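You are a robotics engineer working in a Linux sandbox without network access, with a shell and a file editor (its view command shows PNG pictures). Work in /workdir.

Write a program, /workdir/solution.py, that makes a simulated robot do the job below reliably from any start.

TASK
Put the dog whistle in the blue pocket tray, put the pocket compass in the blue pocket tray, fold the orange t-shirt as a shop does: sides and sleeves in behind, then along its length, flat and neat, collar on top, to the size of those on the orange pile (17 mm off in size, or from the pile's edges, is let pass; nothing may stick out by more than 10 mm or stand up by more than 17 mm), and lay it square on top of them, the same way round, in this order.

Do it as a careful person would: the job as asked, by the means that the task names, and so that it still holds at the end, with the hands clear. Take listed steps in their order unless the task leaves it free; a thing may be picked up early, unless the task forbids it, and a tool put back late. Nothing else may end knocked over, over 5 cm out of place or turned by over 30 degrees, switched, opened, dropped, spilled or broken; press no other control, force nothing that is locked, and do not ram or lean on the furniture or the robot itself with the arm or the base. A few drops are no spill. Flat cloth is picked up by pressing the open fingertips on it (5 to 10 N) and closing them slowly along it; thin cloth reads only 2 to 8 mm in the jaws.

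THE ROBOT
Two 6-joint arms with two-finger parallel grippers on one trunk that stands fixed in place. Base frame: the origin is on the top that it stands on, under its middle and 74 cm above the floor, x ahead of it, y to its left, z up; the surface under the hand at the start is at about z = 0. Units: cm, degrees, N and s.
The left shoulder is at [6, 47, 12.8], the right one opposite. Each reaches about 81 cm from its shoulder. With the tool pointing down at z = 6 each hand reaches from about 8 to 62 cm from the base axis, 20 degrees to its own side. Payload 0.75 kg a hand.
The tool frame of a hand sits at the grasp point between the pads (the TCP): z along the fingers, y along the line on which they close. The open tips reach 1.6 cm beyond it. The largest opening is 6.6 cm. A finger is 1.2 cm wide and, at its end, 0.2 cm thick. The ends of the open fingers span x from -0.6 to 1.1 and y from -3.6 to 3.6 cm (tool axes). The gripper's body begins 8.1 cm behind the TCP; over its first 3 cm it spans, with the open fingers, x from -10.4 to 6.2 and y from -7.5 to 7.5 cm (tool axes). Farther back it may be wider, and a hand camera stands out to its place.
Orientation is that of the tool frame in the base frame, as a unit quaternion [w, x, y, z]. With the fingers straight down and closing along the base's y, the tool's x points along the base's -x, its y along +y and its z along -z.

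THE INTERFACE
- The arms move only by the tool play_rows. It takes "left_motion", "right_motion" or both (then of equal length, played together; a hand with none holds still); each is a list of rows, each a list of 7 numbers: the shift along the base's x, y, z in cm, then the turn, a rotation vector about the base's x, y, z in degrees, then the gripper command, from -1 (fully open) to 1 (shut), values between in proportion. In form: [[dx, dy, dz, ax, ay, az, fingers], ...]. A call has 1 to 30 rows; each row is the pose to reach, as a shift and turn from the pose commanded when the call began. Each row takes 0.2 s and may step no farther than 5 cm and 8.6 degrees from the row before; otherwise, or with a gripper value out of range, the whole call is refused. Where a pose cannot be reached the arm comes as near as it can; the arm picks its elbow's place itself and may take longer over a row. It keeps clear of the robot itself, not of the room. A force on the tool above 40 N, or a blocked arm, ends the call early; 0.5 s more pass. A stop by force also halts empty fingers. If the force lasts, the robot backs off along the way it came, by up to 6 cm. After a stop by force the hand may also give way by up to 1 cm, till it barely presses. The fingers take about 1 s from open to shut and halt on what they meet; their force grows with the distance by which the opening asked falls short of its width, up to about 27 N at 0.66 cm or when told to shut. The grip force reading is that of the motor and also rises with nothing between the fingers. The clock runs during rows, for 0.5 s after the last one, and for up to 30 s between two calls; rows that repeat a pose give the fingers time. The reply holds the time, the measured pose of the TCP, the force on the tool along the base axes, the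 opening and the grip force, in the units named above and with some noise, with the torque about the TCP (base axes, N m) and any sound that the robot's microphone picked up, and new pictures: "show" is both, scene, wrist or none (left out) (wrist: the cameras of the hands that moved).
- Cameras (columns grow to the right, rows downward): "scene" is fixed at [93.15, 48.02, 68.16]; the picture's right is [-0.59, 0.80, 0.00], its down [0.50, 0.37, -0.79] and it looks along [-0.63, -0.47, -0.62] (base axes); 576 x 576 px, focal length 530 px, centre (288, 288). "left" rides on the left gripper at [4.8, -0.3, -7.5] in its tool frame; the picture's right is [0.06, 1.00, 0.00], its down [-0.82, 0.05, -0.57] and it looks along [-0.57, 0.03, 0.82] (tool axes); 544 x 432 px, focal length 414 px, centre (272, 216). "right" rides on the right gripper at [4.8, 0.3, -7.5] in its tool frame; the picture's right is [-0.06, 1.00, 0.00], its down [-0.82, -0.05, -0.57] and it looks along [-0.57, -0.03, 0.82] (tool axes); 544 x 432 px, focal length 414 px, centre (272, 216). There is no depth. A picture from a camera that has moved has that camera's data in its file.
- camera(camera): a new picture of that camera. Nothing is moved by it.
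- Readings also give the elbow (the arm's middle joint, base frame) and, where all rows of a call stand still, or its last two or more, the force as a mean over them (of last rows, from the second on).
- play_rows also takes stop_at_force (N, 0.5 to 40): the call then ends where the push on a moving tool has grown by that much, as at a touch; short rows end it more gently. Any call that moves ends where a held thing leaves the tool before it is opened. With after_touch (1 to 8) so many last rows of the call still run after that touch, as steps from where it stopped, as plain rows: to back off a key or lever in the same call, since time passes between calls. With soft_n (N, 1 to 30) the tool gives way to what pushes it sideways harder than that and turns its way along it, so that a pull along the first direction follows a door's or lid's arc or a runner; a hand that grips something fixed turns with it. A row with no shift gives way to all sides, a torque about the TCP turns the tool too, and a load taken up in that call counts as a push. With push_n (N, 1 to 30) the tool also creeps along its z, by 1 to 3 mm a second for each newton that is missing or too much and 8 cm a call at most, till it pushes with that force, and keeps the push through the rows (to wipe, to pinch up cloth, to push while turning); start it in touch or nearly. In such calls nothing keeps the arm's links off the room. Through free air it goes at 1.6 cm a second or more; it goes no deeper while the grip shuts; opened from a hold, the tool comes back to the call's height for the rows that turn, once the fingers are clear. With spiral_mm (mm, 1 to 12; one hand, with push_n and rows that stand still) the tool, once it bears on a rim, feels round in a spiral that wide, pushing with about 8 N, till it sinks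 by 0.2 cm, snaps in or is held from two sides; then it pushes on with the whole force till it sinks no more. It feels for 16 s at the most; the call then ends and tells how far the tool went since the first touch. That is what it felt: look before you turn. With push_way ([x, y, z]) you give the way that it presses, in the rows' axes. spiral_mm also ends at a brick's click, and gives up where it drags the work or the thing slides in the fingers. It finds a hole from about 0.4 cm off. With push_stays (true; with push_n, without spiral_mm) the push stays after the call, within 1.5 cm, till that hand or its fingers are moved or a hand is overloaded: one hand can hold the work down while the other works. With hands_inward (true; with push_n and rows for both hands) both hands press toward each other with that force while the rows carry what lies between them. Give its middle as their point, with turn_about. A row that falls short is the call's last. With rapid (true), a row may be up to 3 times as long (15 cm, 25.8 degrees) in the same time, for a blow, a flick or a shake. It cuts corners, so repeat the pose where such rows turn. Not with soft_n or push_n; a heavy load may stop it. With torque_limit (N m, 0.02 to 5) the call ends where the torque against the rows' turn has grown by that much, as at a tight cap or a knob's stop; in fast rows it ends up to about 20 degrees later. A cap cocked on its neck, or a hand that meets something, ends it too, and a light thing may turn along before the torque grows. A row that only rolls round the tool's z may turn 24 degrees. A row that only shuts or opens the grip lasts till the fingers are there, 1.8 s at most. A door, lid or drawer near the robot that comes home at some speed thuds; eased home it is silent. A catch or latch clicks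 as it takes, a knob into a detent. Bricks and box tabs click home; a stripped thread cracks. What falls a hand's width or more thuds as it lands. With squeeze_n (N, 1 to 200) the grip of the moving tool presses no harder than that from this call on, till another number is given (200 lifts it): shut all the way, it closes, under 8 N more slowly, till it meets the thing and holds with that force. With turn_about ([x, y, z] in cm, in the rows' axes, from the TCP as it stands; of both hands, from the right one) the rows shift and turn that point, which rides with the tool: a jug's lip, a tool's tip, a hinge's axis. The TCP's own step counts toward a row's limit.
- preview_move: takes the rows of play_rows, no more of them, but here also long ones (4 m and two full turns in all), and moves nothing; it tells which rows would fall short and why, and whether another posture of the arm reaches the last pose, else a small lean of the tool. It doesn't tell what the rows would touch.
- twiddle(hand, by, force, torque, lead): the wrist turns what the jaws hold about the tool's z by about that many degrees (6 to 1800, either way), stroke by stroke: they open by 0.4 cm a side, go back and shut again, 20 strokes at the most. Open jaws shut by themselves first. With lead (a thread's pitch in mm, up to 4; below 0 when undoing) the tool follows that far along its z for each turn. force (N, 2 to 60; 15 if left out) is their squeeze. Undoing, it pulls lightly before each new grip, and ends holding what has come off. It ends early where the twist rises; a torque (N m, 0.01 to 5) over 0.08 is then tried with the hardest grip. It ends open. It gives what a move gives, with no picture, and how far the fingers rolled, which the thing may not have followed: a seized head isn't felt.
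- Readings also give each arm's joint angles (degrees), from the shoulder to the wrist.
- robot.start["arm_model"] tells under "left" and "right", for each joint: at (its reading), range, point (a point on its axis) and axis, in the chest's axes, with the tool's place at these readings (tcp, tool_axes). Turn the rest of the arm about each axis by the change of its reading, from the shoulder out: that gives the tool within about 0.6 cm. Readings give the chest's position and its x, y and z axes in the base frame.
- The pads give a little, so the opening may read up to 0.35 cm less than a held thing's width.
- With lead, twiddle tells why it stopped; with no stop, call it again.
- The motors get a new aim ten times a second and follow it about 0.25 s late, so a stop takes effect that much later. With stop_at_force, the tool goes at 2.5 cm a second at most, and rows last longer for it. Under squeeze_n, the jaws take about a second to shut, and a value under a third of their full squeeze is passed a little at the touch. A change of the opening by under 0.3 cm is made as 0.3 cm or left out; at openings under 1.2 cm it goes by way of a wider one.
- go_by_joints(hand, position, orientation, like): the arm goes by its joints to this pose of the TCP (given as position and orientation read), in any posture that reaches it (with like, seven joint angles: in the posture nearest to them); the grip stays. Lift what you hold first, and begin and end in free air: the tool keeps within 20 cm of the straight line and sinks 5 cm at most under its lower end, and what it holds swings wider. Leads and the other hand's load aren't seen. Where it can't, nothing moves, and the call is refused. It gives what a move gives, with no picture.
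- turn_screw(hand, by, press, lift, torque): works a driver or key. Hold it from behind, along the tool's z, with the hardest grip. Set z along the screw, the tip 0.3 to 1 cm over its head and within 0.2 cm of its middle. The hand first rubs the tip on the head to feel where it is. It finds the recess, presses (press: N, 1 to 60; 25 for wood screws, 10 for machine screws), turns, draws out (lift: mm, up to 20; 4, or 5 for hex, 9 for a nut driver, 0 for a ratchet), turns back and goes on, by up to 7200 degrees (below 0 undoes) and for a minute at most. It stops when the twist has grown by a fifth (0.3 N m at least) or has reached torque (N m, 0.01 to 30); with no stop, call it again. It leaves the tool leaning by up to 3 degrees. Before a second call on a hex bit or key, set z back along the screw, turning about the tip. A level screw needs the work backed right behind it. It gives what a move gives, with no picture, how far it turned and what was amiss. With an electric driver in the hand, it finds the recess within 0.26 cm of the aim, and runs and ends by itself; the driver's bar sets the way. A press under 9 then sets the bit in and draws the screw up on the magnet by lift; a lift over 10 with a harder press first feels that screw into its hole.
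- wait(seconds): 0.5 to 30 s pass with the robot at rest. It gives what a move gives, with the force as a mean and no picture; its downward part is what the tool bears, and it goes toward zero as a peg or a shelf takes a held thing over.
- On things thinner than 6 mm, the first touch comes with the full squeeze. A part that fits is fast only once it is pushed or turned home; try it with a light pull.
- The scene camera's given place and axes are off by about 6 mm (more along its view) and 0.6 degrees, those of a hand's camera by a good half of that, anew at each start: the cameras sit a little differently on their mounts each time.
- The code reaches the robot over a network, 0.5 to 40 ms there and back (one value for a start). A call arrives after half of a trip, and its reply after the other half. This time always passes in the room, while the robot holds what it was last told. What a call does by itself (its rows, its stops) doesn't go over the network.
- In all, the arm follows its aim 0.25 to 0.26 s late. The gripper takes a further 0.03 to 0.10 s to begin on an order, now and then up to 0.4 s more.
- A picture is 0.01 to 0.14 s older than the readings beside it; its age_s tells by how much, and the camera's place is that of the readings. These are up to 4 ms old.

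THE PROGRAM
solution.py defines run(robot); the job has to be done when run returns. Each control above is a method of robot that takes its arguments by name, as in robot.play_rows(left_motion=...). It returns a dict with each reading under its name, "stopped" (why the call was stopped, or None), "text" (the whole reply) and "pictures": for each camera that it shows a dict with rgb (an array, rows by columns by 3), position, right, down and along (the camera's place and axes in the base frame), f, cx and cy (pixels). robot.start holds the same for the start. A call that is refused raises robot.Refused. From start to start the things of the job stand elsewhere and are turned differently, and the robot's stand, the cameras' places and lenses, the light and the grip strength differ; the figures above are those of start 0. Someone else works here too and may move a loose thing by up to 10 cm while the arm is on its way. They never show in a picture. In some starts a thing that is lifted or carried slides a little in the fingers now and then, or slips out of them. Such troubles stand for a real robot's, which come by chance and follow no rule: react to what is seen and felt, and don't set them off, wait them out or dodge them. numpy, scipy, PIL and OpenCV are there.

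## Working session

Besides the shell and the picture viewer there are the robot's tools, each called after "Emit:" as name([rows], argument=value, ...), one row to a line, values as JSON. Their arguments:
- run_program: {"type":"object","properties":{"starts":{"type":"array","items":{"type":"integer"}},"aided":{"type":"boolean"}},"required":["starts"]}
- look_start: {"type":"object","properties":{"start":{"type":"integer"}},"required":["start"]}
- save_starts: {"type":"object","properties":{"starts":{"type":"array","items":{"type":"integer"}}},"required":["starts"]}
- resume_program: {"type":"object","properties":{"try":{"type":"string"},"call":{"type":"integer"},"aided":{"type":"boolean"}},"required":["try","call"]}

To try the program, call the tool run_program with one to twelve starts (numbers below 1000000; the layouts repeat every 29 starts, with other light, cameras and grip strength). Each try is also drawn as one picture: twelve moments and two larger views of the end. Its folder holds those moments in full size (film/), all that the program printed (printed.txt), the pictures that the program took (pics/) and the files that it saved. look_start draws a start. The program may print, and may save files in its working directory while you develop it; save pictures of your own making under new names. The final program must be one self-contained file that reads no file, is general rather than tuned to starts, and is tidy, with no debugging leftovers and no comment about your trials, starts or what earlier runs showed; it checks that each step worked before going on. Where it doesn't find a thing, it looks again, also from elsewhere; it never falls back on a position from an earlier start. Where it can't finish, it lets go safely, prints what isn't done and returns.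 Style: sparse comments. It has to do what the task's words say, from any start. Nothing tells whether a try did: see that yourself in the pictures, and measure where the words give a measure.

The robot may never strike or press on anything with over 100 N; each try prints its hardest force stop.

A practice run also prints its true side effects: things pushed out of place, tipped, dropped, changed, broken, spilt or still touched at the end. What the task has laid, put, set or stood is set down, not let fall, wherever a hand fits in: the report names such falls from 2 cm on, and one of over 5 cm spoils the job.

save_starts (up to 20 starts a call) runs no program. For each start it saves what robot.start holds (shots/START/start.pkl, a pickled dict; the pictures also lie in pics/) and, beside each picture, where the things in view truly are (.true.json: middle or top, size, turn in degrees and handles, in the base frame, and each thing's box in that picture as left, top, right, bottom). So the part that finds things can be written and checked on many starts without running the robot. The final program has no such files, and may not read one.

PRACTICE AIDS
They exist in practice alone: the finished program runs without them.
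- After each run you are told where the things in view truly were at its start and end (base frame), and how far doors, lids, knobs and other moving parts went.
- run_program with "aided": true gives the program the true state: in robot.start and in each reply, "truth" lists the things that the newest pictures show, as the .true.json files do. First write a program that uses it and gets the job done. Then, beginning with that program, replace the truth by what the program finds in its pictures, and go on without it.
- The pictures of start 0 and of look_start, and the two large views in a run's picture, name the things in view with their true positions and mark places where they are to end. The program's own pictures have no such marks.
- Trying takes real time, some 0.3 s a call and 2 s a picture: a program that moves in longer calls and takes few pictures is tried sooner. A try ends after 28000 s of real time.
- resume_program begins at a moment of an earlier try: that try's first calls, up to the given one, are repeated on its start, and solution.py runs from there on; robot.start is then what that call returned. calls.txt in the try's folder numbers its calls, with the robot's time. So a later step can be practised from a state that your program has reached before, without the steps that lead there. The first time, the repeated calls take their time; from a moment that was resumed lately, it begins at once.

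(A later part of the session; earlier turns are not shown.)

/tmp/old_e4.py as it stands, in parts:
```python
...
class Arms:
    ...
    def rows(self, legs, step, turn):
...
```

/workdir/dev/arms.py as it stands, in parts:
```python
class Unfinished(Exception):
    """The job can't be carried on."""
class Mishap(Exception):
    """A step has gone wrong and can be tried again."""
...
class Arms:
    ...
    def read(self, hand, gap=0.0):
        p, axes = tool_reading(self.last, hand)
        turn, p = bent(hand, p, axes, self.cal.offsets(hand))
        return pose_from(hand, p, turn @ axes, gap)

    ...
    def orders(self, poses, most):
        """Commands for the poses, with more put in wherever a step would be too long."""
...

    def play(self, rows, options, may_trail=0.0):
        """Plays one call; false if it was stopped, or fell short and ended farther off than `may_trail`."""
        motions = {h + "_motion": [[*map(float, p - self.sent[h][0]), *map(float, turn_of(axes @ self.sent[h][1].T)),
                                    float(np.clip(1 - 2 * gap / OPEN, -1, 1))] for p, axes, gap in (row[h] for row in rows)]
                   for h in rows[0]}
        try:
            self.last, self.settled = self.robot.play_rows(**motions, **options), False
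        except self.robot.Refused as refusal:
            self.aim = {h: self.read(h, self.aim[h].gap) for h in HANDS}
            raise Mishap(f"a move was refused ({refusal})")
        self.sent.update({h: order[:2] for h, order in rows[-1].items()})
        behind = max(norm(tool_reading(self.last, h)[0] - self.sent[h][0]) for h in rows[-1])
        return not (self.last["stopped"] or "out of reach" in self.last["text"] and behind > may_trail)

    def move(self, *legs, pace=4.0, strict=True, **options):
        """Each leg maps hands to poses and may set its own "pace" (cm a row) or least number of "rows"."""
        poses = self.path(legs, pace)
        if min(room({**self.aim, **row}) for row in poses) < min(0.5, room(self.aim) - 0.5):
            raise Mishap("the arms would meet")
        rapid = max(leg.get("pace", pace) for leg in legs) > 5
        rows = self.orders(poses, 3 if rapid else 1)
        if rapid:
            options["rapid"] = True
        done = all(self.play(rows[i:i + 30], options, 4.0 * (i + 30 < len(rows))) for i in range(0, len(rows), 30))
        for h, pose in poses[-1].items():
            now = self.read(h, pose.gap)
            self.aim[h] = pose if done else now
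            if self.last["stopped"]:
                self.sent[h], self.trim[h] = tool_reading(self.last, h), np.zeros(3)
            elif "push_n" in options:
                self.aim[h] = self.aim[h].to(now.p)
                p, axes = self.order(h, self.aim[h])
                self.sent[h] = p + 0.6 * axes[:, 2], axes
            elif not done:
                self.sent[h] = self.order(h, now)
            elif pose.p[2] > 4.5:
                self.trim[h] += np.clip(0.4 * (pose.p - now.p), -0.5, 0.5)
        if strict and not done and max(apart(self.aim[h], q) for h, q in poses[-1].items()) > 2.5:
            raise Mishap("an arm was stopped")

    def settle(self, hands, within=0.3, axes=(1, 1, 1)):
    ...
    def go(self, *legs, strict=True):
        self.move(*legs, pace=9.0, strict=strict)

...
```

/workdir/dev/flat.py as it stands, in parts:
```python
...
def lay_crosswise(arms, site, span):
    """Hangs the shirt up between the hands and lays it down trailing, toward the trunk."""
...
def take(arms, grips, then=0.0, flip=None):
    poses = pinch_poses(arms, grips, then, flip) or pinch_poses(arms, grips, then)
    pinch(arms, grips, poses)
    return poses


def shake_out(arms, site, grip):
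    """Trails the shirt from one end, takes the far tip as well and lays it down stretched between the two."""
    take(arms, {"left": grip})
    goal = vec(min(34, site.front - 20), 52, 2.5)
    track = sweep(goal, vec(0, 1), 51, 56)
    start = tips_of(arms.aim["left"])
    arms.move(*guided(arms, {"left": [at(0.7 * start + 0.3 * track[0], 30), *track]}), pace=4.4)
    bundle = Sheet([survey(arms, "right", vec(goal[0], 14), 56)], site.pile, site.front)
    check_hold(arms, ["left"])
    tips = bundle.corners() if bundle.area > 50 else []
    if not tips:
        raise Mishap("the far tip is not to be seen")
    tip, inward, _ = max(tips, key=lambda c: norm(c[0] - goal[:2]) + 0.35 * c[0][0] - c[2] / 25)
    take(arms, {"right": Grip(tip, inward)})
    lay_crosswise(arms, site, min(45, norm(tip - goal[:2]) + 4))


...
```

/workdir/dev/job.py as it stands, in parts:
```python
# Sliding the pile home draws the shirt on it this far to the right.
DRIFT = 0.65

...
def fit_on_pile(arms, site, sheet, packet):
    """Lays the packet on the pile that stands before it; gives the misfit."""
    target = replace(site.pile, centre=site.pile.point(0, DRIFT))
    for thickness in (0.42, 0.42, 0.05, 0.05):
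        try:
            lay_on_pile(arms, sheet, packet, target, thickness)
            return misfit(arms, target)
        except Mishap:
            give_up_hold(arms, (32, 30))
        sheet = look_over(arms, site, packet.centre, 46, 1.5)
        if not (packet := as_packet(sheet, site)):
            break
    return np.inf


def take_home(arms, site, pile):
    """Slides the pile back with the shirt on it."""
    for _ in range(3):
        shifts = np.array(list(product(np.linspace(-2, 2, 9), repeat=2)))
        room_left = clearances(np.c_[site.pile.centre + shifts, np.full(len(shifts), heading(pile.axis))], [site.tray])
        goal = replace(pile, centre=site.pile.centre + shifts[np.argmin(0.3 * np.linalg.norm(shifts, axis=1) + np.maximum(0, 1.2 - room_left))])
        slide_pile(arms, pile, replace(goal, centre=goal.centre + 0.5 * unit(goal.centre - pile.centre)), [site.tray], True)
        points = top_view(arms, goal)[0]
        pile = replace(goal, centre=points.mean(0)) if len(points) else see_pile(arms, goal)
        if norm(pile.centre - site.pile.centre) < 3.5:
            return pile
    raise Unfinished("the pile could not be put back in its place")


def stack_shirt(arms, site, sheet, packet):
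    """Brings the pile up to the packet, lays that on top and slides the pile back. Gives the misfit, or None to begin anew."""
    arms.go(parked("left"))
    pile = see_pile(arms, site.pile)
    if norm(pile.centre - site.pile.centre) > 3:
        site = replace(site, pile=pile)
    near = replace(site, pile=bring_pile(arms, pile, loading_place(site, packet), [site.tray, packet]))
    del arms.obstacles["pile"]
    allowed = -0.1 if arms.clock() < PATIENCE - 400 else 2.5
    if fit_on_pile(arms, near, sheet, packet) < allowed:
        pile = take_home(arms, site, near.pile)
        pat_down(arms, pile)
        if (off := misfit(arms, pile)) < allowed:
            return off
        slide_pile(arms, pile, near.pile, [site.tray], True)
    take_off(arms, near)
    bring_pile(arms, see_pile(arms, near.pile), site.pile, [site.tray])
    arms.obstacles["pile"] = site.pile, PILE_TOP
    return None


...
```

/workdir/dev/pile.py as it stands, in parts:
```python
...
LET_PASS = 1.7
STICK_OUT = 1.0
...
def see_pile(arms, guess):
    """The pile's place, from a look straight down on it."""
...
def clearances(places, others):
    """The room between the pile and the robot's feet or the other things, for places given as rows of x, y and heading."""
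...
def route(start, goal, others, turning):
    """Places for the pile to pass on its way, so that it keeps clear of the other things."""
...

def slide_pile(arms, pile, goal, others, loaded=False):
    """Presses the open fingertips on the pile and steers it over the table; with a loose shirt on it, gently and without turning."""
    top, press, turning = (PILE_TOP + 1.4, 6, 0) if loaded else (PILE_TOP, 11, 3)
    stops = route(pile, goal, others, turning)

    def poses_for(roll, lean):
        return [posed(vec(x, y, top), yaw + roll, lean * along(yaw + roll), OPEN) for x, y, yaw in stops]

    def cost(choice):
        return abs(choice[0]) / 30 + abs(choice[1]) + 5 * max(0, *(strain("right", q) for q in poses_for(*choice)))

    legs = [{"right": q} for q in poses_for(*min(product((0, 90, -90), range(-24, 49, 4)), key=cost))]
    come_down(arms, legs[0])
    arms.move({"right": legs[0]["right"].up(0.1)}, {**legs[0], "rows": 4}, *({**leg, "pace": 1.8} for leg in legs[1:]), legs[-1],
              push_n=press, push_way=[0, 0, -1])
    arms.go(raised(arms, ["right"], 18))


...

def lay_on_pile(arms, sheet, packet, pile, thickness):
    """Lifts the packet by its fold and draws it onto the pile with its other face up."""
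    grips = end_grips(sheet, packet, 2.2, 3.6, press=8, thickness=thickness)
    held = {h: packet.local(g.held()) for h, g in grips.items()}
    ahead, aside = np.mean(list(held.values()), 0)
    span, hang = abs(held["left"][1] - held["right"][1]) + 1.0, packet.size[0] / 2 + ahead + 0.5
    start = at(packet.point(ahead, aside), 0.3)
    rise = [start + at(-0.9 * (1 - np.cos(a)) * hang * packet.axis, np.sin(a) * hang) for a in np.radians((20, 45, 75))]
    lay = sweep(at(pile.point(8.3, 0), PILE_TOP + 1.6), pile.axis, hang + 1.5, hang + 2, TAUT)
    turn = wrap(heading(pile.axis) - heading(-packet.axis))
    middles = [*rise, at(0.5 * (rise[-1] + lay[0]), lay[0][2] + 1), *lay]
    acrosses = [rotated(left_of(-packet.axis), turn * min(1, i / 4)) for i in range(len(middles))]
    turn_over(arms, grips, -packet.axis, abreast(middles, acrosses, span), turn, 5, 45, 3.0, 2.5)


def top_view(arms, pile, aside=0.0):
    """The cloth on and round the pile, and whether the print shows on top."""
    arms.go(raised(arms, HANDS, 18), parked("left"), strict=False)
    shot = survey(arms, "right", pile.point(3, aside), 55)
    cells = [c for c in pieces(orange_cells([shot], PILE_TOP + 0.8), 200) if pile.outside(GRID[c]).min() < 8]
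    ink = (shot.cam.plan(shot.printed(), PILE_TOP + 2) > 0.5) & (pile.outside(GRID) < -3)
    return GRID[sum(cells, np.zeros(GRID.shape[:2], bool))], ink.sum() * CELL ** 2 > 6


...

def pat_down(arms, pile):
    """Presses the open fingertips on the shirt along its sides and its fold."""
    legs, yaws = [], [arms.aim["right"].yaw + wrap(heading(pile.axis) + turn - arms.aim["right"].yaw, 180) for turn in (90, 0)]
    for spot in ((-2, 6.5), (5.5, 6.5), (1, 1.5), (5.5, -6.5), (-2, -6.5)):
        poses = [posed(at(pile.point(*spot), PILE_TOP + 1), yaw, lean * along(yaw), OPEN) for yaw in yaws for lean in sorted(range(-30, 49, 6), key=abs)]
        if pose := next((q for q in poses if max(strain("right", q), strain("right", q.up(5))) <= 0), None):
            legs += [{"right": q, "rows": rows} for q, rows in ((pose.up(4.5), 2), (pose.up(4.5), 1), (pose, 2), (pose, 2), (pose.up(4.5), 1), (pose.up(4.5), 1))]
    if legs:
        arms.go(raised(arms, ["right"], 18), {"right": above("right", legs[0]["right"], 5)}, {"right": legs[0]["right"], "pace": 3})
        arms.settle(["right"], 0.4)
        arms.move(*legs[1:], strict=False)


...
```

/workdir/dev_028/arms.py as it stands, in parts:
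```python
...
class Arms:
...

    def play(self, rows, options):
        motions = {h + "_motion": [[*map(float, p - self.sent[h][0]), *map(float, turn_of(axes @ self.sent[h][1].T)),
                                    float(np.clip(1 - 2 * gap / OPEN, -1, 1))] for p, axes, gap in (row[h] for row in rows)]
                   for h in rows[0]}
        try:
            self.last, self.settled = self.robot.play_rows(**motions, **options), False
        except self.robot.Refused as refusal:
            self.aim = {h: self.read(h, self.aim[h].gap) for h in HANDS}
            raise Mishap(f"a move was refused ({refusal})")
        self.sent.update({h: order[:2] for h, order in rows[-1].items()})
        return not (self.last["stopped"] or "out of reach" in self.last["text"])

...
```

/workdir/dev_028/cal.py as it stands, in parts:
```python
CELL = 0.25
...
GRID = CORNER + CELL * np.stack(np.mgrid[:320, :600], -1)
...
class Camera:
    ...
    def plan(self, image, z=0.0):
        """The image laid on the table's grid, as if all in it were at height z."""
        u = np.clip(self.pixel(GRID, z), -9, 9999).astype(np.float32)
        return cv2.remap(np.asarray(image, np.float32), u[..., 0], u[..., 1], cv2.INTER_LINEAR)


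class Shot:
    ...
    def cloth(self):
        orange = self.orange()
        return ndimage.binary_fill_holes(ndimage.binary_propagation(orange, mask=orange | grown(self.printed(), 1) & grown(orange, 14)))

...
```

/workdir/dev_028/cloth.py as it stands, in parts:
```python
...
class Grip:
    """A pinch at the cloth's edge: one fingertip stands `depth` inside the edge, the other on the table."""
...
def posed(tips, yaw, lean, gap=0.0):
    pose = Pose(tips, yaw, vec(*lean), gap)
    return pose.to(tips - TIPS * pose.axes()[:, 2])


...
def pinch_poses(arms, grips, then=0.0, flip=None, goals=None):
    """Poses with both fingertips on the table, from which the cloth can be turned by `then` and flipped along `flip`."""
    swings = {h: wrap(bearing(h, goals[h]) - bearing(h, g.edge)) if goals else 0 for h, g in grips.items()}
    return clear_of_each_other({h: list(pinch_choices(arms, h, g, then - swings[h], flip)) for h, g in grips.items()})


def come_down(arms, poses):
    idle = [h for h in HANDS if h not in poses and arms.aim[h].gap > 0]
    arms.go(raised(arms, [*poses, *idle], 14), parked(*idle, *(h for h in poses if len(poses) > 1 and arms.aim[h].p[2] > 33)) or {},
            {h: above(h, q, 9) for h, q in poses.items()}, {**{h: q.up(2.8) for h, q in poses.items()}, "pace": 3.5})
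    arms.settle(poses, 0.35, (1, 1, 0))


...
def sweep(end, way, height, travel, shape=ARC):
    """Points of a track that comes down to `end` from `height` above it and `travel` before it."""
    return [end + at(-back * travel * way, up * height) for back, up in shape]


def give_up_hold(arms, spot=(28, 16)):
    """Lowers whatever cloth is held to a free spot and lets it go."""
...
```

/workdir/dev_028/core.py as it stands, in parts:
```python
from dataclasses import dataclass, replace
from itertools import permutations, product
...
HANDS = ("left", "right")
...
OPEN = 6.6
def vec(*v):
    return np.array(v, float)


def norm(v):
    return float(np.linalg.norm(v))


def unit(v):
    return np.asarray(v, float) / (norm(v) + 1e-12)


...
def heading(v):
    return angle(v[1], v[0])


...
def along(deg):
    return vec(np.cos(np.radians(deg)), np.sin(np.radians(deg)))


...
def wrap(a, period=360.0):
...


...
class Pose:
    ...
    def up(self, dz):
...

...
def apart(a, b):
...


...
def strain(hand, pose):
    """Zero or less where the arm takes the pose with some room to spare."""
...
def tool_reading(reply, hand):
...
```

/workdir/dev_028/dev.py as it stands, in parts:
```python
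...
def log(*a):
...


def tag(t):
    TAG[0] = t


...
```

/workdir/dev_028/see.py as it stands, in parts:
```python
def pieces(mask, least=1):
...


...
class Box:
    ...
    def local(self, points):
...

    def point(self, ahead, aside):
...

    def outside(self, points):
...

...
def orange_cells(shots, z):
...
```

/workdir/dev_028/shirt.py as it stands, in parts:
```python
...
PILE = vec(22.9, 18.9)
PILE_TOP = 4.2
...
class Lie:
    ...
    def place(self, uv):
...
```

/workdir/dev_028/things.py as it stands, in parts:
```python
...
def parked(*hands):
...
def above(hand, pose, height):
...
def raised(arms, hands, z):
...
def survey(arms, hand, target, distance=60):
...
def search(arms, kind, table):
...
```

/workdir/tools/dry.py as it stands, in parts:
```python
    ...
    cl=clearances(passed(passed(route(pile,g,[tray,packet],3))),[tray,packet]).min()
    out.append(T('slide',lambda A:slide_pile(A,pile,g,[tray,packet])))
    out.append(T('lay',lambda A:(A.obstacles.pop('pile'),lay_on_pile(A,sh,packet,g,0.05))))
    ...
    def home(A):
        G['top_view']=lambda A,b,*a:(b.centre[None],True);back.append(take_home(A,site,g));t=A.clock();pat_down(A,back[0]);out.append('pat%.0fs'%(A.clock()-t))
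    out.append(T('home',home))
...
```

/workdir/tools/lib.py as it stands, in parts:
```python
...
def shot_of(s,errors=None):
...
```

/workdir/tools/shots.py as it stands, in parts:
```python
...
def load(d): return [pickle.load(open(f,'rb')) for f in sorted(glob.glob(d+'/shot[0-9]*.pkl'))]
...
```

```bash
cd /workdir; cp -r dev dev_029; cd dev; python - <<'E'
import re
def sub(f,a,b):
    s=open(f).read();assert s.count(a)==1,(f,a,s.count(a));open(f,'w').write(s.replace(a,b))
sub('core.py','from dataclasses import','from contextlib import suppress\nfrom dataclasses import')
sub('arms.py','''    def play(self, rows, options, may_trail=0.0):
        """Plays one call; false if it was stopped, or fell short and ended farther off than `may_trail`."""''','''    def play(self, rows, options):
        """Plays one call; false if it was stopped or a row fell short."""''')
sub('arms.py','''        behind = max(norm(tool_reading(self.last, h)[0] - self.sent[h][0]) for h in rows[-1])
        return not (self.last["stopped"] or "out of reach" in self.last["text"] and behind > may_trail)''','''        return not (self.last["stopped"] or "out of reach" in self.last["text"])''')
sub('arms.py','''        rows = self.orders(poses, 3 if rapid else 1)
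        if rapid:
            options["rapid"] = True
        done = all(self.play(rows[i:i + 30], options, 4.0 * (i + 30 < len(rows))) for i in range(0, len(rows), 30))''','''        rows = self.orders(poses, 3 if rapid else 1)
        done = all(self.play(rows[i:i + 30], {**options, "rapid": True} if rapid else options) for i in range(0, len(rows), 30))''')
sub('arms.py','''        if strict and not done and max(apart(self.aim[h], q) for h, q in poses[-1].items()) > 2.5:
            raise Mishap("an arm was stopped")''','''        off = [max(apart(self.aim[h], q) for h, q in row.items()) for row in poses]
        if off[-1] > 2.5 > min(off) and not (self.last["stopped"] or options):
            self.move(*poses[np.argmin(off) + 1:], pace=pace, strict=strict)
        elif off[-1] > 2.5 and strict:
            raise Mishap("an arm was stopped")''')
sub('flat.py','''def shake_out(arms, site, grip):
    """Trails the shirt from one end, takes the far tip as well and lays it down stretched between the two."""
    take(arms, {"left": grip})
    goal = vec(min(34, site.front - 20), 52, 2.5)
    track = sweep(goal, vec(0, 1), 51, 56)''','''def trail(arms, site, grip):
    """Trails the shirt from the left hand across the table; gives a grip at its far tip and how far away that lies."""
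    take(arms, {"left": grip})
    goal = vec(min(34, site.front - 20), 52, 2.5)
    track = sweep(goal, vec(0, 1), 51, 54)''')
sub('flat.py','''    take(arms, {"right": Grip(tip, inward)})
    lay_crosswise(arms, site, min(45, norm(tip - goal[:2]) + 4))
''','''    return Grip(tip, inward), norm(tip - goal[:2])


def shake_out(arms, site, grip):
    """Trails the shirt from one end, takes the far tip as well and lays it down stretched between the two."""
    tip, length = trail(arms, site, grip)
    if not pinch_poses(arms, {"right": tip}):
        give_up_hold(arms)
        tip, length = trail(arms, site, tip)
    take(arms, {"right": tip})
    lay_crosswise(arms, site, min(45, length + 4))
''')
s=open('pile.py').read()
a=s.index('def slide_pile');b=s.index('def lay_on_pile')
s=s[:a]+'''def slide_pile(arms, pile, goal, others, press, loaded=False):
    """Presses the open fingertips on the pile and steers it over the table; with a loose shirt on it, without turning it."""
    top, turning = (PILE_TOP + 1.4, 0) if loaded else (PILE_TOP, 3)
    stops = route(pile, goal, others, turning)

    def poses_for(roll, lean):
        return [posed(vec(x, y, top), yaw + roll, lean * along(yaw + roll), OPEN) for x, y, yaw in stops]

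    def cost(choice):
        return abs(choice[0]) / 30 + abs(choice[1]) + 5 * max(0, *(strain("right", q) for q in poses_for(*choice)))

    legs = [{"right": q} for q in poses_for(*min(product((0, 90, -90), range(-24, 49, 4)), key=cost))]
    with suppress(Mishap):
        come_down(arms, legs[0])
        arms.move({"right": legs[0]["right"].up(0.1)}, {**legs[0], "rows": 4}, *({**leg, "pace": 1.8} for leg in legs[1:]), legs[-1],
                  push_n=press, push_way=[0, 0, -1])
    arms.go(raised(arms, ["right"], 18), strict=False)


def bring_pile(arms, pile, goal, others):
    """Slides the pile till it stands at the goal; gives its place."""
    for press in (11, 8, 11, 6, 13):
        if norm(pile.centre - goal.centre) < 1.5 and abs(wrap(heading(pile.axis) - heading(goal.axis))) < 6:
            break
        slide_pile(arms, pile, goal, others, press)
        pile = see_pile(arms, goal)
    return pile


'''+s[b:]
a=s.index('def top_view');b=s.index('def pat_down')
s=s[:a]+'''def top_view(arms, pile, asides=(0,)):
    """The cloth on and round the pile, and whether the print shows on top."""
    arms.go(raised(arms, HANDS, 18), parked("left"), strict=False)
    shots = [survey(arms, "right", pile.point(3, aside), 55) for aside in asides]
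    cells = [c for c in pieces(orange_cells(shots, PILE_TOP + 0.4), 200) if pile.outside(GRID[c]).min() < 8]
    ink = (shots[-1].cam.plan(shots[-1].printed(), PILE_TOP + 2) > 0.5) & (pile.outside(GRID) < -3)
    return GRID[sum(cells, np.zeros(GRID.shape[:2], bool))], ink.sum() * CELL ** 2 > 6


def over_the_edges(cloth):
    return (np.abs(cloth).max(0) - PILE / 2).max() - LET_PASS


def out_of_shape(cloth):
    edges = [[(side * cloth[np.abs(cloth[:, 0] - ahead) < 0.5, 1]).max(initial=0) for ahead in range(-8, 10)] for side in (1, -1)]
    return max(*(np.ptp(cloth, axis=0) - PILE - LET_PASS), *(max(edge) - np.percentile(edge, 75) - STICK_OUT for edge in edges))


def misfit(arms, pile, measure):
    """By how much the shirt on the pile, seen from above both its sides, goes beyond what is let pass."""
    points, printed = top_view(arms, pile, (8, -8))
    return measure(pile.local(points)) if printed and len(points) else np.inf


'''+s[b:]
open('pile.py','w').write(s)
sub('pile.py','((-2, 6.5), (5.5, 6.5), (1, 1.5), (5.5, -6.5), (-2, -6.5))','((-2, 6.5), (5.5, 6.5), (0, 2.8), (-0.4, -1.2), (5.5, -6.5), (-2, -6.5))')
sub('pile.py','''        arms.go(raised(arms, ["right"], 18), {"right": above("right", legs[0]["right"], 5)}, {"right": legs[0]["right"], "pace": 3})
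        arms.settle(["right"], 0.4)
        arms.move(*legs[1:], strict=False)''','''        with suppress(Mishap):
            arms.go(raised(arms, ["right"], 18), {"right": above("right", legs[0]["right"], 5)}, {"right": legs[0]["right"], "pace": 3})
            arms.settle(["right"], 0.4)
            arms.move(*legs[1:])''')
sub('job.py','DRIFT = 0.65','DRIFT = 0.6')
sub('job.py','return misfit(arms, target)','return misfit(arms, target, over_the_edges)')
s=open('job.py').read()
a=s.index('def take_home');b=s.index('def stack_shirt')
s=s[:a]+'''def slide_stack(arms, pile, place, tray):
    """Slides the pile gently to a place, with the shirt on it; gives where it stands."""
    shifts = np.array(list(product(np.linspace(-2, 2, 9), repeat=2)))
    room_left = clearances(np.c_[place + shifts, np.full(len(shifts), heading(pile.axis))], [tray])
    goal = replace(pile, centre=place + shifts[np.argmin(0.3 * np.linalg.norm(shifts, axis=1) + np.maximum(0, 1.2 - room_left))])
    for press in (6, 6, 8, 8):
        slide_pile(arms, pile, replace(goal, centre=goal.centre + 0.5 * unit(goal.centre - pile.centre)), [tray], press, True)
        points = top_view(arms, goal)[0]
        pile = replace(goal, centre=points.mean(0)) if len(points) else see_pile(arms, goal)
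        if norm(pile.centre - place) < 3.5:
            return pile
    raise Unfinished("the pile could not be slid to its place")


'''+s[b:]
open('job.py','w').write(s)
sub('job.py','''        pile = take_home(arms, site, near.pile)
        pat_down(arms, pile)
        if (off := misfit(arms, pile)) < allowed:
            return off
        slide_pile(arms, pile, near.pile, [site.tray], True)
''','''        pile = slide_stack(arms, near.pile, site.pile.centre, site.tray)
        pat_down(arms, pile)
        if (off := misfit(arms, pile, out_of_shape)) < allowed:
            return off
        near = replace(site, pile=slide_stack(arms, pile, near.pile.centre, site.tray))
''')
sub('dev.py','take_home','slide_stack')
E
cat > exp.py <<'E'


_misfit = misfit


def misfit(A, pile, measure):
    name = 'back' if measure is out_of_shape else 'piled'
    tag(name)
    r = _misfit(A, pile, measure)
    log('* stereo', name, '%.2f' % r)
    tag('after')
    return r
E
cd ..; sed -i 's/slide_pile(A,pile,g,\[tray,packet\])/slide_pile(A,pile,g,[tray,packet],11)/; s/take_home(A,site,g)/slide_stack(A,g,site.pile.centre,tray)/' tools/dry.py
sed -n '/def move/,/def settle/p' dev/arms.py; tools/build.sh core cal arms see things shirt cloth flat fold pile job dev exp; cat tools/mock2.py | head -60
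```

```text
    def move(self, *legs, pace=4.0, strict=True, **options):
        """Each leg maps hands to poses and may set its own "pace" (cm a row) or least number of "rows"."""
        poses = self.path(legs, pace)
        if min(room({**self.aim, **row}) for row in poses) < min(0.5, room(self.aim) - 0.5):
            raise Mishap("the arms would meet")
        rapid = max(leg.get("pace", pace) for leg in legs) > 5
        rows = self.orders(poses, 3 if rapid else 1)
        done = all(self.play(rows[i:i + 30], {**options, "rapid": True} if rapid else options) for i in range(0, len(rows), 30))
        for h, pose in poses[-1].items():
            now = self.read(h, pose.gap)
            self.aim[h] = pose if done else now
            if self.last["stopped"]:
                self.sent[h], self.trim[h] = tool_reading(self.last, h), np.zeros(3)
            elif "push_n" in options:
                self.aim[h] = self.aim[h].to(now.p)
                p, axes = self.order(h, self.aim[h])
                self.sent[h] = p + 0.6 * axes[:, 2], axes
            elif not done:
                self.sent[h] = self.order(h, now)
            elif pose.p[2] > 4.5:
                self.trim[h] += np.clip(0.4 * (pose.p - now.p), -0.5, 0.5)
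        off = [max(apart(self.aim[h], q) for h, q in row.items()) for row in poses]
        if off[-1] > 2.5 > min(off) and not (self.last["stopped"] or options):
            self.move(*poses[np.argmin(off) + 1:], pace=pace, strict=strict)
        elif off[-1] > 2.5 and strict:
            raise Mishap("an arm was stopped")

    def settle(self, hands, within=0.3, axes=(1, 1, 1)):
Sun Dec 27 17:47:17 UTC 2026
"""Dry run of the cloth steps on made-up outlines: exec'd with G = solution globals."""
import sys, os, runpy, numpy as np, cv2
sys.path.insert(0,'/workdir/tools')
from mock import Mock
k=int(sys.argv[1]) if len(sys.argv)>1 else 0
os.makedirs(f'/tmp/m/start{k}',exist_ok=True); os.chdir(f'/tmp/m/start{k}')
G={'__name__':'sol'}; exec(open('/workdir/solution.py').read(),G); globals().update({a:b for a,b in G.items() if a!='__name__'})
G['Calibration'].fit=lambda *a:None
G['state']=lambda *a:None
def fake(poly,ink=20):
    s=Sheet.__new__(Sheet); m=np.zeros(GRID.shape[:2],np.uint8)
    cv2.fillPoly(m,[np.int32(np.round((poly-CORNER)/CELL))[:,::-1]],1)
    s.cells=m>0; s.points,s.normals,_=resampled(poly); s.ink=np.tile(poly.mean(0),(ink*16,1)); s.gaps=np.array([[-99,0.]]); s.front=61; s.area=m.sum()*CELL**2
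    return s
FULL=np.vstack([HALF,HALF[-2:0:-1]*(-1,1)])
def fresh(): return Arms(Spy(Mock(k,G)))
```

```bash
cd /workdir/dev; python - <<'E'
def sub(f,a,b):
    s=open(f).read();assert s.count(a)==1,(f,a,s.count(a));open(f,'w').write(s.replace(a,b))
sub('arms.py','''        if off[-1] > 2.5 > min(off) and not (self.last["stopped"] or options):
            self.move(*poses[np.argmin(off) + 1:], pace=pace, strict=strict)
        elif off[-1] > 2.5 and strict:
''','''        if done or off[-1] < 2.5:
            return
        if min(off) < 2.5 and not (self.last["stopped"] or options):
            self.move(*poses[np.argmin(off) + 1:], pace=pace, strict=strict)
        elif strict:
''')
E
cd ..; tools/build.sh core cal arms see things shirt cloth flat fold pile job dev exp; cat tools/mock.py; (OMP_NUM_THREADS=1 timeout 500 python tools/dry.py 0 0,13 &  OMP_NUM_THREADS=1 timeout 500 python tools/dry.py 1 23,5 x; wait)
```

```text
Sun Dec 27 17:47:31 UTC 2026
"""Kinematic stand-in for the robot: checks row limits and reach. Pictures are the start's scene picture warped on the table plane."""
import pickle, json, numpy as np, sys, runpy, time, cv2
from scipy.spatial.transform import Rotation as Rot
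class Mock:
    class Refused(Exception): pass
    def __init__(s,k,G):
        s.start=pickle.load(open(f'/workdir/shots/{k}/start.pkl','rb')); s.G=G
        s.start['truth']=json.load(open(f'/workdir/shots/{k}/pics/000_scene.true.json'))['things']
        s.st={k:v for k,v in s.start.items() if k!='pictures'}
    def camera(s,camera):
        pic=s.start['pictures'][camera]
        if camera!='scene':
            p0,A0=s.G['tool_reading'](s.start,camera);p,A=s.G['tool_reading'](s.st,camera);R=A@A0.T
            pic={**pic,'position':p+R@(pic['position']-p0),**{k:R@pic[k] for k in('right','down','along')}}
            c=s.G['Shot'](camera,{**s.st,'pictures':{camera:pic}}).given;sc=s.G['Shot']('scene',s.start)
            u=np.clip(sc.given.pixel(c.ground(np.stack(np.mgrid[:432,:544][::-1],-1)),0),-9,9999).astype(np.float32)
            pic['rgb']=cv2.remap(sc.rgb,u[...,0],u[...,1],cv2.INTER_LINEAR)
        return {'pictures':{camera:pic},'truth':s.start['truth']}
    def wait(s,seconds): s.st={**s.st,'clock':round(s.st['clock']+seconds,1)};return s.st
    def play_rows(s,**kw):
        st=dict(s.st); st['text']='';k=3 if kw.get('rapid') else 1
        for h in('left','right'):
            m=kw.get(h+'_motion')
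            if not m: continue
            assert len(m)<=30
            p0=np.array(st[h+'_position']);w,x,y,z=st[h+'_orientation'];r0=Rot.from_quat([x,y,z,w]);pp,rp=p0,r0
            for r in m:
                p=p0+r[:3];R=Rot.from_rotvec(r[3:6],degrees=True)*r0
                assert np.linalg.norm(p-pp)<=5*k and np.degrees((R*rp.inv()).magnitude())<=8.6*k,(h,r)
                q=s.G['pose_from'](h,p,R.as_matrix(),0); sn=s.G['strain'](h,q)
                if sn>3: print('   strain',h,round(sn),p,np.round(s.G['joints'](h,q)))
                pp,rp=p,R
            x,y,z,w=rp.as_quat(); st[h+'_position']=list(pp); st[h+'_orientation']=[w,x,y,z]; st[h+'_grip_width']=round(max(.3,3.3*(1-m[-1][6])),2); n=len(m)
        st['clock']=round(st['clock']+.2*n+.5,1); s.st=st; return st
if __name__=='__main__':
    import os; os.makedirs('/tmp/m/start%s'%sys.argv[1],exist_ok=True); os.chdir('/tmp/m/start%s'%sys.argv[1])
    G=runpy.run_path('/workdir/solution.py'); G['Calibration'].fit=lambda *a:None; G['Calibration'].tip_doubt=lambda *a:0
    G['run'](Mock(int(sys.argv[1]),G))
23 ends clear 1.5 0.6 shift [0. 0.] head 18->0 (1.6s) pat20s
5 ends clear 1.9 2.3 shift [0. 0.] head -15->-6 (1.8s) pat16s
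0 ends [20.6 35.9] [ 19.  -14.1] clear 1.9 2.3 shift [0. 0.] up:hem shake[ 43.7 -11. ] flip:strain11 head -13->-6 (2.0s) pat16s
13 ends [18.  37.9] [ 16.5 -12.1] clear 0.5 1.2 shift [0. 0.] up:hem shake[ 42.5 -11. ] flip:strain9 left:strain5 head -5->-5 (1.3s) pat16s
```

```bash
cd /workdir; cat > /tmp/mf.py <<'E'
exec(open('/workdir/tools/lib.py').read())
def nums(s): return np.array([float(x) for x in s.split()])
class A: 
    def go(*a,**k): pass
raised=lambda *a:None
for d in sorted(glob.glob('/workdir/runs/029_start*')):
    L=open(d+'/log.txt').read().split('\n');last=[]
    for i,l in enumerate(L):
        m=re.match(r'   shot (\d+) (\w+) (\w+)',l)
        if m: last=(last+[(int(m[1]),m[3])])[-2:]
        if l.startswith('* stereo') and last[-1][1] in ('piled','back'):
            name=last[-1][1];m=re.search(r'Box\(\[([^]]*)\] (-?\d+) ',L[i-1]);seen=Box(nums(m[1]),along(float(m[2])),PILE)
            sh=[shot_of(pickle.load(open(d+f'/shot{j:03d}.pkl','rb'))) for j,_ in last]
            survey=lambda *a:sh.pop(0)
            print(d[-3:],name,'%.2f'%misfit(A(),seen,over_the_edges if name=='piled' else out_of_shape),end=' | ')
    print()
E
OMP_NUM_THREADS=1 python /tmp/mf.py
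```

```text
100 piled -0.77 | 100 back -0.59 | 
t33 piled -0.62 | t33 piled -0.66 | t33 piled -0.94 | t33 back -0.73 | 
t35 piled -0.28 | t35 piled -0.01 | t35 back -0.08 | 
t36 piled -0.63 | t36 piled 0.40 | t36 piled 0.13 | t36 back -0.77 | 
t48 piled -0.61 | t48 piled -0.62 | t48 back -0.28 | 
t57 piled -0.20 | t57 piled -0.37 | t57 back -0.66 | 
t59 piled -0.28 | t59 piled -0.47 | t59 back -0.84 | 
t61 piled -0.62 | t61 back -0.80 | 

t72 piled -1.03 | t72 back -0.89 | 
t76 piled -0.51 | t76 piled -0.15 | t76 back -0.12 | 
t81 piled -1.00 | t81 back -0.50 | t81 piled -0.65 | t81 back -0.75 | 
```

Emit:
run_program(starts=[101,102,103,104,105,106,107,108,109,110,111,112], aided=false)

```text
start 101: the program ran to its end; ended at 747 s after 345 calls; force stops 0; side effects: none; picture: runs/030_start101/film.png
truly, at the start (base frame, cm): dog whistle middle [32.5, -3.0, 0.9], turned 153.0 degrees; blue pocket tray top [40.1, -37.0, 0.4], turned 120.0 degrees; pocket compass middle [30.6, 7.0, 0.9], turned 103.0 degrees; orange t-shirt middle [34.6, 36.1, 2.2], its own corners (two of the hem, then the upper outer ends) [[39.1, 35.2, 0.1], [34.9, 37.7, 2.2], [44.3, 31.7, 0.3], [35.8, 44.1, 0.1]], the middle of its top edge [26.8, 26.1, 0.4], 24% lying open; folded orange t-shirt middle [16.5, -22.5, 3.1], turned 73.0 degrees; folded orange t-shirt middle [15.5, -22.7, 1.0], turned 71.0 degrees; pocket tray middle [40.1, -37.0, 1.4], turned 120.0 degrees
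truly, at the end (base frame, cm): dog whistle middle [41.1, -39.1, 1.3], turned 165.0 degrees; blue pocket tray top [40.1, -37.0, 0.4], turned 120.0 degrees; pocket compass middle [38.4, -34.4, 1.3], turned 146.0 degrees; orange t-shirt middle [17.9, -21.6, 5.4], its own corners (two of the hem, then the upper outer ends) [[7.6, -24.0, 4.3], [9.6, -16.6, 5.2], [13.7, -26.2, 5.1], [15.1, -16.7, 6.4]], the middle of its top edge [6.7, -18.8, 4.3], 26% lying open; pocket tray middle [40.1, -37.0, 1.4], turned 120.0 degrees; folded orange t-shirt middle [16.6, -22.1, 3.1], turned 82.0 degrees; folded orange t-shirt middle [15.6, -21.8, 1.0], turned 76.0 degrees

start 102: the program ran to its end; ended at 483 s after 221 calls; force stops 0; side effects: none; picture: runs/030_start102/film.png
truly, at the start (base frame, cm): dog whistle middle [55.8, -3.0, 0.9], turned 157.0 degrees; blue pocket tray top [53.5, -27.2, 0.4], turned 98.0 degrees; pocket compass middle [33.8, -6.7, 0.9], turned -107.0 degrees; orange t-shirt middle [37.4, 24.2, 2.2], its own corners (two of the hem, then the upper outer ends) [[42.0, 23.9, 0.1], [37.5, 25.8, 2.2], [47.6, 21.0, 0.3], [37.7, 32.3, 0.1]], the middle of its top edge [30.9, 13.4, 0.4], 24% lying open; folded orange t-shirt middle [30.6, -31.2, 3.1], turned 102.0 degrees; folded orange t-shirt middle [29.6, -32.4, 1.0], turned 100.0 degrees; pocket tray middle [53.5, -27.2, 1.4], turned 98.0 degrees
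truly, at the end (base frame, cm): dog whistle middle [53.5, -31.4, 1.3], turned -147.0 degrees; blue pocket tray top [53.5, -27.2, 0.4], turned 98.0 degrees; pocket compass middle [53.0, -24.8, 1.3], turned -48.0 degrees; orange t-shirt middle [32.4, -29.7, 5.7], its own corners (two of the hem, then the upper outer ends) [[25.2, -33.0, 5.1], [24.4, -26.2, 4.5], [27.3, -31.8, 6.2], [27.7, -27.9, 6.8]], the middle of its top edge [22.6, -30.3, 4.3], 25% lying open; folded orange t-shirt middle [30.5, -28.9, 3.1], turned 92.0 degrees; folded orange t-shirt middle [29.5, -29.4, 1.0], turned 90.0 degrees

start 103: the program ran to its end; ended at 427 s after 201 calls; force stops 0; side effects: none; picture: runs/030_start103/film.png
truly, at the start (base frame, cm): dog whistle middle [40.7, -12.6, 0.9], turned -43.0 degrees; blue pocket tray top [49.5, -31.9, 0.4], turned 78.0 degrees; pocket compass middle [26.5, 2.8, 0.9], turned -57.0 degrees; orange t-shirt middle [44.4, 37.9, 2.2], its own corners (two of the hem, then the upper outer ends) [[48.6, 35.9, 0.1], [45.1, 39.4, 2.2], [52.7, 31.2, 0.3], [47.7, 45.3, 0.1]], the middle of its top edge [34.3, 30.3, 0.4], 24% lying open; folded orange t-shirt middle [22.0, -25.6, 3.1], turned 86.0 degrees; folded orange t-shirt middle [21.0, -25.5, 1.0], turned 83.0 degrees; pocket tray middle [49.5, -31.9, 1.4], turned 78.0 degrees
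truly, at the end (base frame, cm): dog whistle middle [49.2, -35.1, 1.3], turned -5.0 degrees; blue pocket tray top [49.5, -31.9, 0.4], turned 78.0 degrees; pocket compass middle [50.2, -29.0, 1.3], turned -57.0 degrees; orange t-shirt middle [23.6, -24.6, 5.5], its own corners (two of the hem, then the upper outer ends) [[16.3, -26.4, 5.9], [16.1, -19.2, 5.1], [20.3, -27.2, 5.5], [19.9, -21.0, 6.5]], the middle of its top edge [12.6, -24.0, 4.3], 26% lying open; folded orange t-shirt middle [22.4, -24.8, 3.1], turned 86.0 degrees; folded orange t-shirt middle [21.4, -24.8, 1.0], turned 83.0 degrees; pocket tray middle [49.5, -31.9, 1.4], turned 78.0 degrees

start 104: the program ran to its end; ended at 374 s after 184 calls; force stops 0; side effects: none; picture: runs/030_start104/film.png
truly, at the start (base frame, cm): dog whistle middle [54.2, -5.8, 0.9], turned 111.0 degrees; blue pocket tray top [48.6, -24.8, 0.4], turned 78.0 degrees; pocket compass middle [33.6, 7.9, 0.9], turned 27.0 degrees; orange t-shirt middle [36.1, 34.5, 2.2], its own corners (two of the hem, then the upper outer ends) [[40.5, 33.4, 0.1], [36.4, 36.0, 2.2], [45.5, 29.6, 0.3], [37.8, 42.4, 0.1]], the middle of its top edge [27.7, 25.0, 0.4], 24% lying open; folded orange t-shirt middle [23.6, -23.5, 3.1], turned 66.0 degrees; folded orange t-shirt middle [22.7, -24.0, 1.0], turned 63.0 degrees; pocket tray middle [48.6, -24.8, 1.4], turned 78.0 degrees
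truly, at the end (base frame, cm): dog whistle middle [48.4, -27.5, 1.3], turned 107.0 degrees; blue pocket tray top [48.6, -24.8, 0.4], turned 78.0 degrees; pocket compass middle [49.4, -22.1, 1.3], turned -16.0 degrees; orange t-shirt middle [44.5, -0.6, 1.4], its own corners (two of the hem, then the upper outer ends) [[55.9, -3.5, 0.6], [52.8, -0.4, 0.5], [48.6, -3.4, 1.6], [47.5, 3.6, 1.2]], the middle of its top edge [55.2, -2.5, 0.2], 24% lying open; folded orange t-shirt middle [23.6, -23.5, 3.1], turned 66.0 degrees; folded orange t-shirt middle [22.7, -24.0, 1.0], turned 63.0 degrees; pocket tray middle [48.6, -24.8, 1.4], turned 78.0 degrees
Stopped: the pile of folded shirts is not to be seen.
Not done: folding the t-shirt and laying it square on the pile.

start 105: the program ran to its end; ended at 1074 s after 452 calls; force stops 0; side effects: none; picture: runs/030_start105/film.png
truly, at the start (base frame, cm): dog whistle middle [33.5, -15.6, 0.9], turned 95.0 degrees; blue pocket tray top [53.0, -32.0, 0.4], turned 92.0 degrees; pocket compass middle [47.1, -4.9, 0.9], turned -13.0 degrees; orange t-shirt middle [37.9, 30.6, 2.2], its own corners (two of the hem, then the upper outer ends) [[42.1, 28.9, 0.1], [38.4, 32.1, 2.2], [46.5, 24.4, 0.3], [40.7, 38.2, 0.1]], the middle of its top edge [28.2, 22.4, 0.4], 24% lying open; folded orange t-shirt middle [30.7, -37.2, 3.1], turned 102.0 degrees; folded orange t-shirt middle [29.7, -38.4, 1.0], turned 99.0 degrees; pocket tray middle [53.0, -32.0, 1.4], turned 92.0 degrees
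truly, at the end (base frame, cm): dog whistle middle [53.4, -34.8, 1.3], turned 28.0 degrees; blue pocket tray top [53.0, -32.0, 0.4], turned 92.0 degrees; pocket compass middle [53.0, -29.2, 1.3], turned -4.0 degrees; orange t-shirt middle [31.6, -36.8, 5.4], its own corners (two of the hem, then the upper outer ends) [[23.4, -39.6, 4.9], [23.8, -31.5, 4.6], [29.0, -39.3, 5.1], [26.9, -32.4, 6.1]], the middle of its top edge [20.2, -38.5, 4.3], 27% lying open; folded orange t-shirt middle [31.1, -36.5, 3.1], turned 90.0 degrees; folded orange t-shirt middle [30.1, -36.8, 1.0], turned 87.0 degrees; pocket tray middle [53.0, -32.0, 1.4], turned 92.0 degrees

start 106: the program ran to its end; ended at 411 s after 187 calls; force stops 0; side effects: none; picture: runs/030_start106/film.png
truly, at the start (base frame, cm): dog whistle middle [55.5, -7.2, 0.9], turned 27.0 degrees; blue pocket tray top [54.5, -31.5, 0.4], turned 95.0 degrees; pocket compass middle [39.9, 7.2, 0.9], turned 159.0 degrees; orange t-shirt middle [33.5, 33.7, 2.2], its own corners (two of the hem, then the upper outer ends) [[38.0, 32.7, 0.1], [33.8, 35.2, 2.2], [43.1, 29.2, 0.3], [34.8, 41.7, 0.1]], the middle of its top edge [25.6, 23.8, 0.4], 24% lying open; folded orange t-shirt middle [29.5, -28.0, 3.1], turned 120.0 degrees; folded orange t-shirt middle [28.9, -28.5, 1.0], turned 118.0 degrees
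truly, at the end (base frame, cm): dog whistle middle [55.0, -34.2, 1.3], turned 14.0 degrees; blue pocket tray top [54.5, -31.5, 0.4], turned 95.0 degrees; pocket compass middle [54.2, -27.9, 1.3], turned 169.0 degrees; orange t-shirt middle [30.3, -26.3, 5.4], its own corners (two of the hem, then the upper outer ends) [[22.3, -33.8, 4.3], [21.8, -22.5, 5.7], [25.5, -28.7, 5.2], [24.4, -24.9, 5.9]], the middle of its top edge [19.3, -29.4, 4.3], 27% lying open; folded orange t-shirt middle [29.8, -27.3, 3.1], turned 105.0 degrees; folded orange t-shirt middle [28.8, -28.6, 1.0], turned 102.0 degrees; pocket tray middle [54.5, -31.5, 1.4], turned 95.0 degrees

start 107: the program ran to its end; ended at 1231 s after 553 calls; force stops 0; side effects: none; picture: runs/030_start107/film.png
truly, at the start (base frame, cm): dog whistle middle [36.7, -8.1, 0.9], turned -179.0 degrees; blue pocket tray top [46.7, -29.7, 0.4], turned 60.0 degrees; pocket compass middle [44.6, 6.4, 0.9], turned -46.0 degrees; orange t-shirt middle [40.5, 31.8, 2.2], its own corners (two of the hem, then the upper outer ends) [[45.1, 31.8, 0.1], [40.4, 33.4, 2.2], [50.8, 29.3, 0.3], [40.2, 39.9, 0.1]], the middle of its top edge [34.6, 20.6, 0.4], 24% lying open; folded orange t-shirt middle [21.0, -23.0, 3.1], turned 76.0 degrees; folded orange t-shirt middle [20.0, -23.0, 1.0], turned 74.0 degrees; pocket tray middle [46.7, -29.7, 1.4], turned 60.0 degrees
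truly, at the end (base frame, cm): dog whistle middle [44.4, -31.9, 1.3], turned 174.0 degrees; blue pocket tray top [46.4, -29.3, 0.4], turned 61.0 degrees; pocket compass middle [47.6, -26.4, 1.3], turned -77.0 degrees; orange t-shirt middle [22.2, -22.3, 5.4], its own corners (two of the hem, then the upper outer ends) [[13.6, -25.3, 4.4], [15.2, -12.9, 5.0], [18.0, -27.0, 5.4], [18.8, -17.2, 5.7]], the middle of its top edge [11.2, -19.0, 4.4], 27% lying open; folded orange t-shirt middle [20.9, -22.5, 3.1], turned 80.0 degrees; folded orange t-shirt middle [19.9, -22.1, 1.0], turned 76.0 degrees; pocket tray middle [46.4, -29.3, 1.4], turned 61.0 degrees

start 108: the program ran to its end; ended at 124 s after 71 calls; force stops 0; side effects: none; picture: runs/030_start108/film.png
truly, at the start (base frame, cm): dog whistle middle [31.5, -5.3, 0.9], turned -116.0 degrees; blue pocket tray top [51.6, -28.5, 0.4], turned 73.0 degrees; pocket compass middle [48.3, 11.0, 0.9], turned 47.0 degrees; orange t-shirt middle [38.0, 36.8, 2.2], its own corners (two of the hem, then the upper outer ends) [[42.1, 34.7, 0.1], [38.7, 38.2, 2.2], [46.1, 29.9, 0.3], [41.4, 44.2, 0.1]], the middle of its top edge [27.7, 29.4, 0.4], 24% lying open; folded orange t-shirt middle [31.1, -27.0, 3.1], turned 93.0 degrees; folded orange t-shirt middle [30.0, -27.6, 1.0], turned 91.0 degrees; pocket tray middle [51.6, -28.5, 1.4], turned 73.0 degrees
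truly, at the end (base frame, cm): dog whistle middle [50.3, -31.5, 1.3], turned -179.0 degrees; blue pocket tray top [51.6, -28.5, 0.4], turned 73.0 degrees; pocket compass middle [48.3, 11.0, 0.9], turned 47.0 degrees; orange t-shirt middle [38.0, 36.8, 2.2], its own corners (two of the hem, then the upper outer ends) [[42.1, 34.7, 0.1], [38.7, 38.2, 2.2], [46.1, 29.9, 0.3], [41.4, 44.2, 0.1]], the middle of its top edge [27.7, 29.4, 0.4], 24% lying open; folded orange t-shirt middle [31.1, -27.0, 3.1], turned 93.0 degrees; folded orange t-shirt middle [30.0, -27.6, 1.0], turned 91.0 degrees; pocket tray middle [51.6, -28.5, 1.4], turned 73.0 degrees
Stopped: the compass is not to be seen.
Not done: putting the compass in the tray; folding the t-shirt and laying it square on the pile.

start 109: the program ran to its end; ended at 1187 s after 537 calls; force stops 0; side effects: none; picture: runs/030_start109/film.png
truly, at the start (base frame, cm): dog whistle middle [50.6, 2.1, 0.9], turned 96.0 degrees; blue pocket tray top [51.2, -29.9, 0.4], turned 88.0 degrees; pocket compass middle [43.5, -2.5, 0.9], turned 146.0 degrees; orange t-shirt middle [39.4, 28.1, 2.2], its own corners (two of the hem, then the upper outer ends) [[43.1, 25.4, 0.1], [40.3, 29.4, 2.2], [46.5, 20.1, 0.3], [43.8, 34.9, 0.1]], the middle of its top edge [28.2, 22.1, 0.4], 24% lying open
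truly, at the end (base frame, cm): dog whistle middle [51.7, -32.6, 1.3], turned 14.0 degrees; blue pocket tray top [51.5, -29.8, 0.4], turned 88.0 degrees; pocket compass middle [51.4, -26.6, 1.3], turned 143.0 degrees; orange t-shirt middle [31.3, -25.8, 5.4], its own corners (two of the hem, then the upper outer ends) [[25.9, -33.6, 4.9], [22.6, -20.5, 5.0], [29.0, -30.8, 5.9], [27.3, -22.5, 5.6]], the middle of its top edge [20.0, -26.5, 4.3], 27% lying open; folded orange t-shirt middle [30.6, -26.1, 3.1], turned 96.0 degrees; folded orange t-shirt middle [29.7, -27.2, 1.0], turned 94.0 degrees; pocket tray middle [51.5, -29.8, 1.4], turned 88.0 degrees

start 110: the program ran to its end; ended at 392 s after 175 calls; force stops 0; side effects: none; picture: runs/030_start110/film.png
truly, at the start (base frame, cm): dog whistle middle [26.1, -2.5, 0.9], turned 99.0 degrees; blue pocket tray top [36.6, -21.3, 0.4], turned 102.0 degrees; pocket compass middle [14.8, 8.3, 0.9], turned -13.0 degrees; orange t-shirt middle [31.4, 35.8, 2.2], its own corners (two of the hem, then the upper outer ends) [[35.5, 33.5, 0.1], [32.2, 37.2, 2.2], [39.2, 28.5, 0.3], [35.2, 43.0, 0.1]], the middle of its top edge [20.9, 28.8, 0.4], 24% lying open; pocket tray middle [36.6, -21.3, 1.4], turned 102.0 degrees; folded orange t-shirt middle [11.2, -21.4, 3.1], turned 108.0 degrees; folded orange t-shirt middle [10.3, -22.4, 1.0], turned 105.0 degrees
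truly, at the end (base frame, cm): dog whistle middle [37.4, -24.0, 1.3], turned 43.0 degrees; blue pocket tray top [36.6, -21.3, 0.4], turned 102.0 degrees; pocket compass middle [35.9, -18.3, 1.3], turned -28.0 degrees; orange t-shirt middle [11.9, -20.2, 5.5], its own corners (two of the hem, then the upper outer ends) [[6.1, -23.6, 6.1], [4.9, -15.8, 5.6], [7.4, -22.2, 5.7], [5.6, -18.2, 6.0]], the middle of its top edge [0.4, -20.6, 4.3], 26% lying open; folded orange t-shirt middle [11.8, -20.9, 3.1], turned 91.0 degrees; folded orange t-shirt middle [10.8, -21.3, 1.0], turned 89.0 degrees; pocket tray middle [36.6, -21.3, 1.4], turned 102.0 degrees

start 111: the program ran to its end; ended at 427 s after 207 calls; force stops 0; side effects: none; picture: runs/030_start111/film.png
truly, at the start (base frame, cm): dog whistle middle [48.0, -32.0, 0.9], turned 93.0 degrees; blue pocket tray top [52.6, -47.9, 0.4], turned 76.0 degrees; pocket compass middle [27.7, -20.2, 0.9], turned 90.0 degrees; orange t-shirt middle [39.6, 18.3, 2.2], its own corners (two of the hem, then the upper outer ends) [[43.3, 15.6, 0.1], [40.6, 19.6, 2.2], [46.5, 10.2, 0.3], [44.2, 25.0, 0.1]], the middle of its top edge [28.3, 12.7, 0.4], 24% lying open; folded orange t-shirt middle [31.5, -52.4, 3.1], turned 87.0 degrees; folded orange t-shirt middle [30.5, -52.4, 1.0], turned 84.0 degrees; pocket tray middle [52.6, -47.9, 1.4], turned 76.0 degrees
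truly, at the end (base frame, cm): dog whistle middle [51.0, -50.6, 1.3], turned -177.0 degrees; blue pocket tray top [52.2, -47.4, 0.4], turned 76.0 degrees; pocket compass middle [52.7, -44.6, 1.3], turned 90.0 degrees; orange t-shirt middle [33.5, -49.5, 5.5], its own corners (two of the hem, then the upper outer ends) [[24.2, -50.1, 4.7], [26.2, -44.3, 5.0], [29.8, -54.1, 5.1], [28.1, -48.4, 5.7]], the middle of its top edge [22.2, -49.4, 4.3], 26% lying open; folded orange t-shirt middle [32.2, -49.1, 3.1], turned 85.0 degrees; folded orange t-shirt middle [31.2, -49.0, 1.0], turned 83.0 degrees; pocket tray middle [52.2, -47.4, 1.4], turned 76.0 degrees

start 112: the program ran to its end; ended at 536 s after 250 calls; force stops 0; side effects: none; picture: runs/030_start112/film.png
truly, at the start (base frame, cm): dog whistle middle [46.9, -4.9, 0.9], turned 84.0 degrees; blue pocket tray top [52.1, -32.1, 0.4], turned 89.0 degrees; pocket compass middle [34.8, 9.4, 0.9], turned 146.0 degrees; orange t-shirt middle [34.7, 35.2, 2.2], its own corners (two of the hem, then the upper outer ends) [[38.3, 32.3, 0.1], [35.7, 36.4, 2.2], [41.1, 26.7, 0.3], [39.6, 41.6, 0.1]], the middle of its top edge [23.1, 30.1, 0.4], 24% lying open; folded orange t-shirt middle [29.8, -26.2, 3.1], turned 103.0 degrees; folded orange t-shirt middle [28.8, -27.4, 1.0], turned 100.0 degrees; pocket tray middle [52.1, -32.1, 1.4], turned 89.0 degrees
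truly, at the end (base frame, cm): dog whistle middle [52.6, -35.1, 1.3], turned 22.0 degrees; blue pocket tray top [52.1, -32.1, 0.4], turned 89.0 degrees; pocket compass middle [52.1, -29.0, 1.3], turned 137.0 degrees; orange t-shirt middle [31.2, -25.2, 5.4], its own corners (two of the hem, then the upper outer ends) [[23.2, -28.2, 4.4], [22.7, -20.4, 5.0], [29.9, -31.5, 6.0], [25.4, -23.2, 5.9]], the middle of its top edge [18.8, -24.0, 4.3], 27% lying open; folded orange t-shirt middle [30.1, -25.8, 3.1], turned 91.0 degrees; folded orange t-shirt middle [29.1, -26.2, 1.0], turned 88.0 degrees; pocket tray middle [52.1, -32.1, 1.4], turned 89.0 degrees
```

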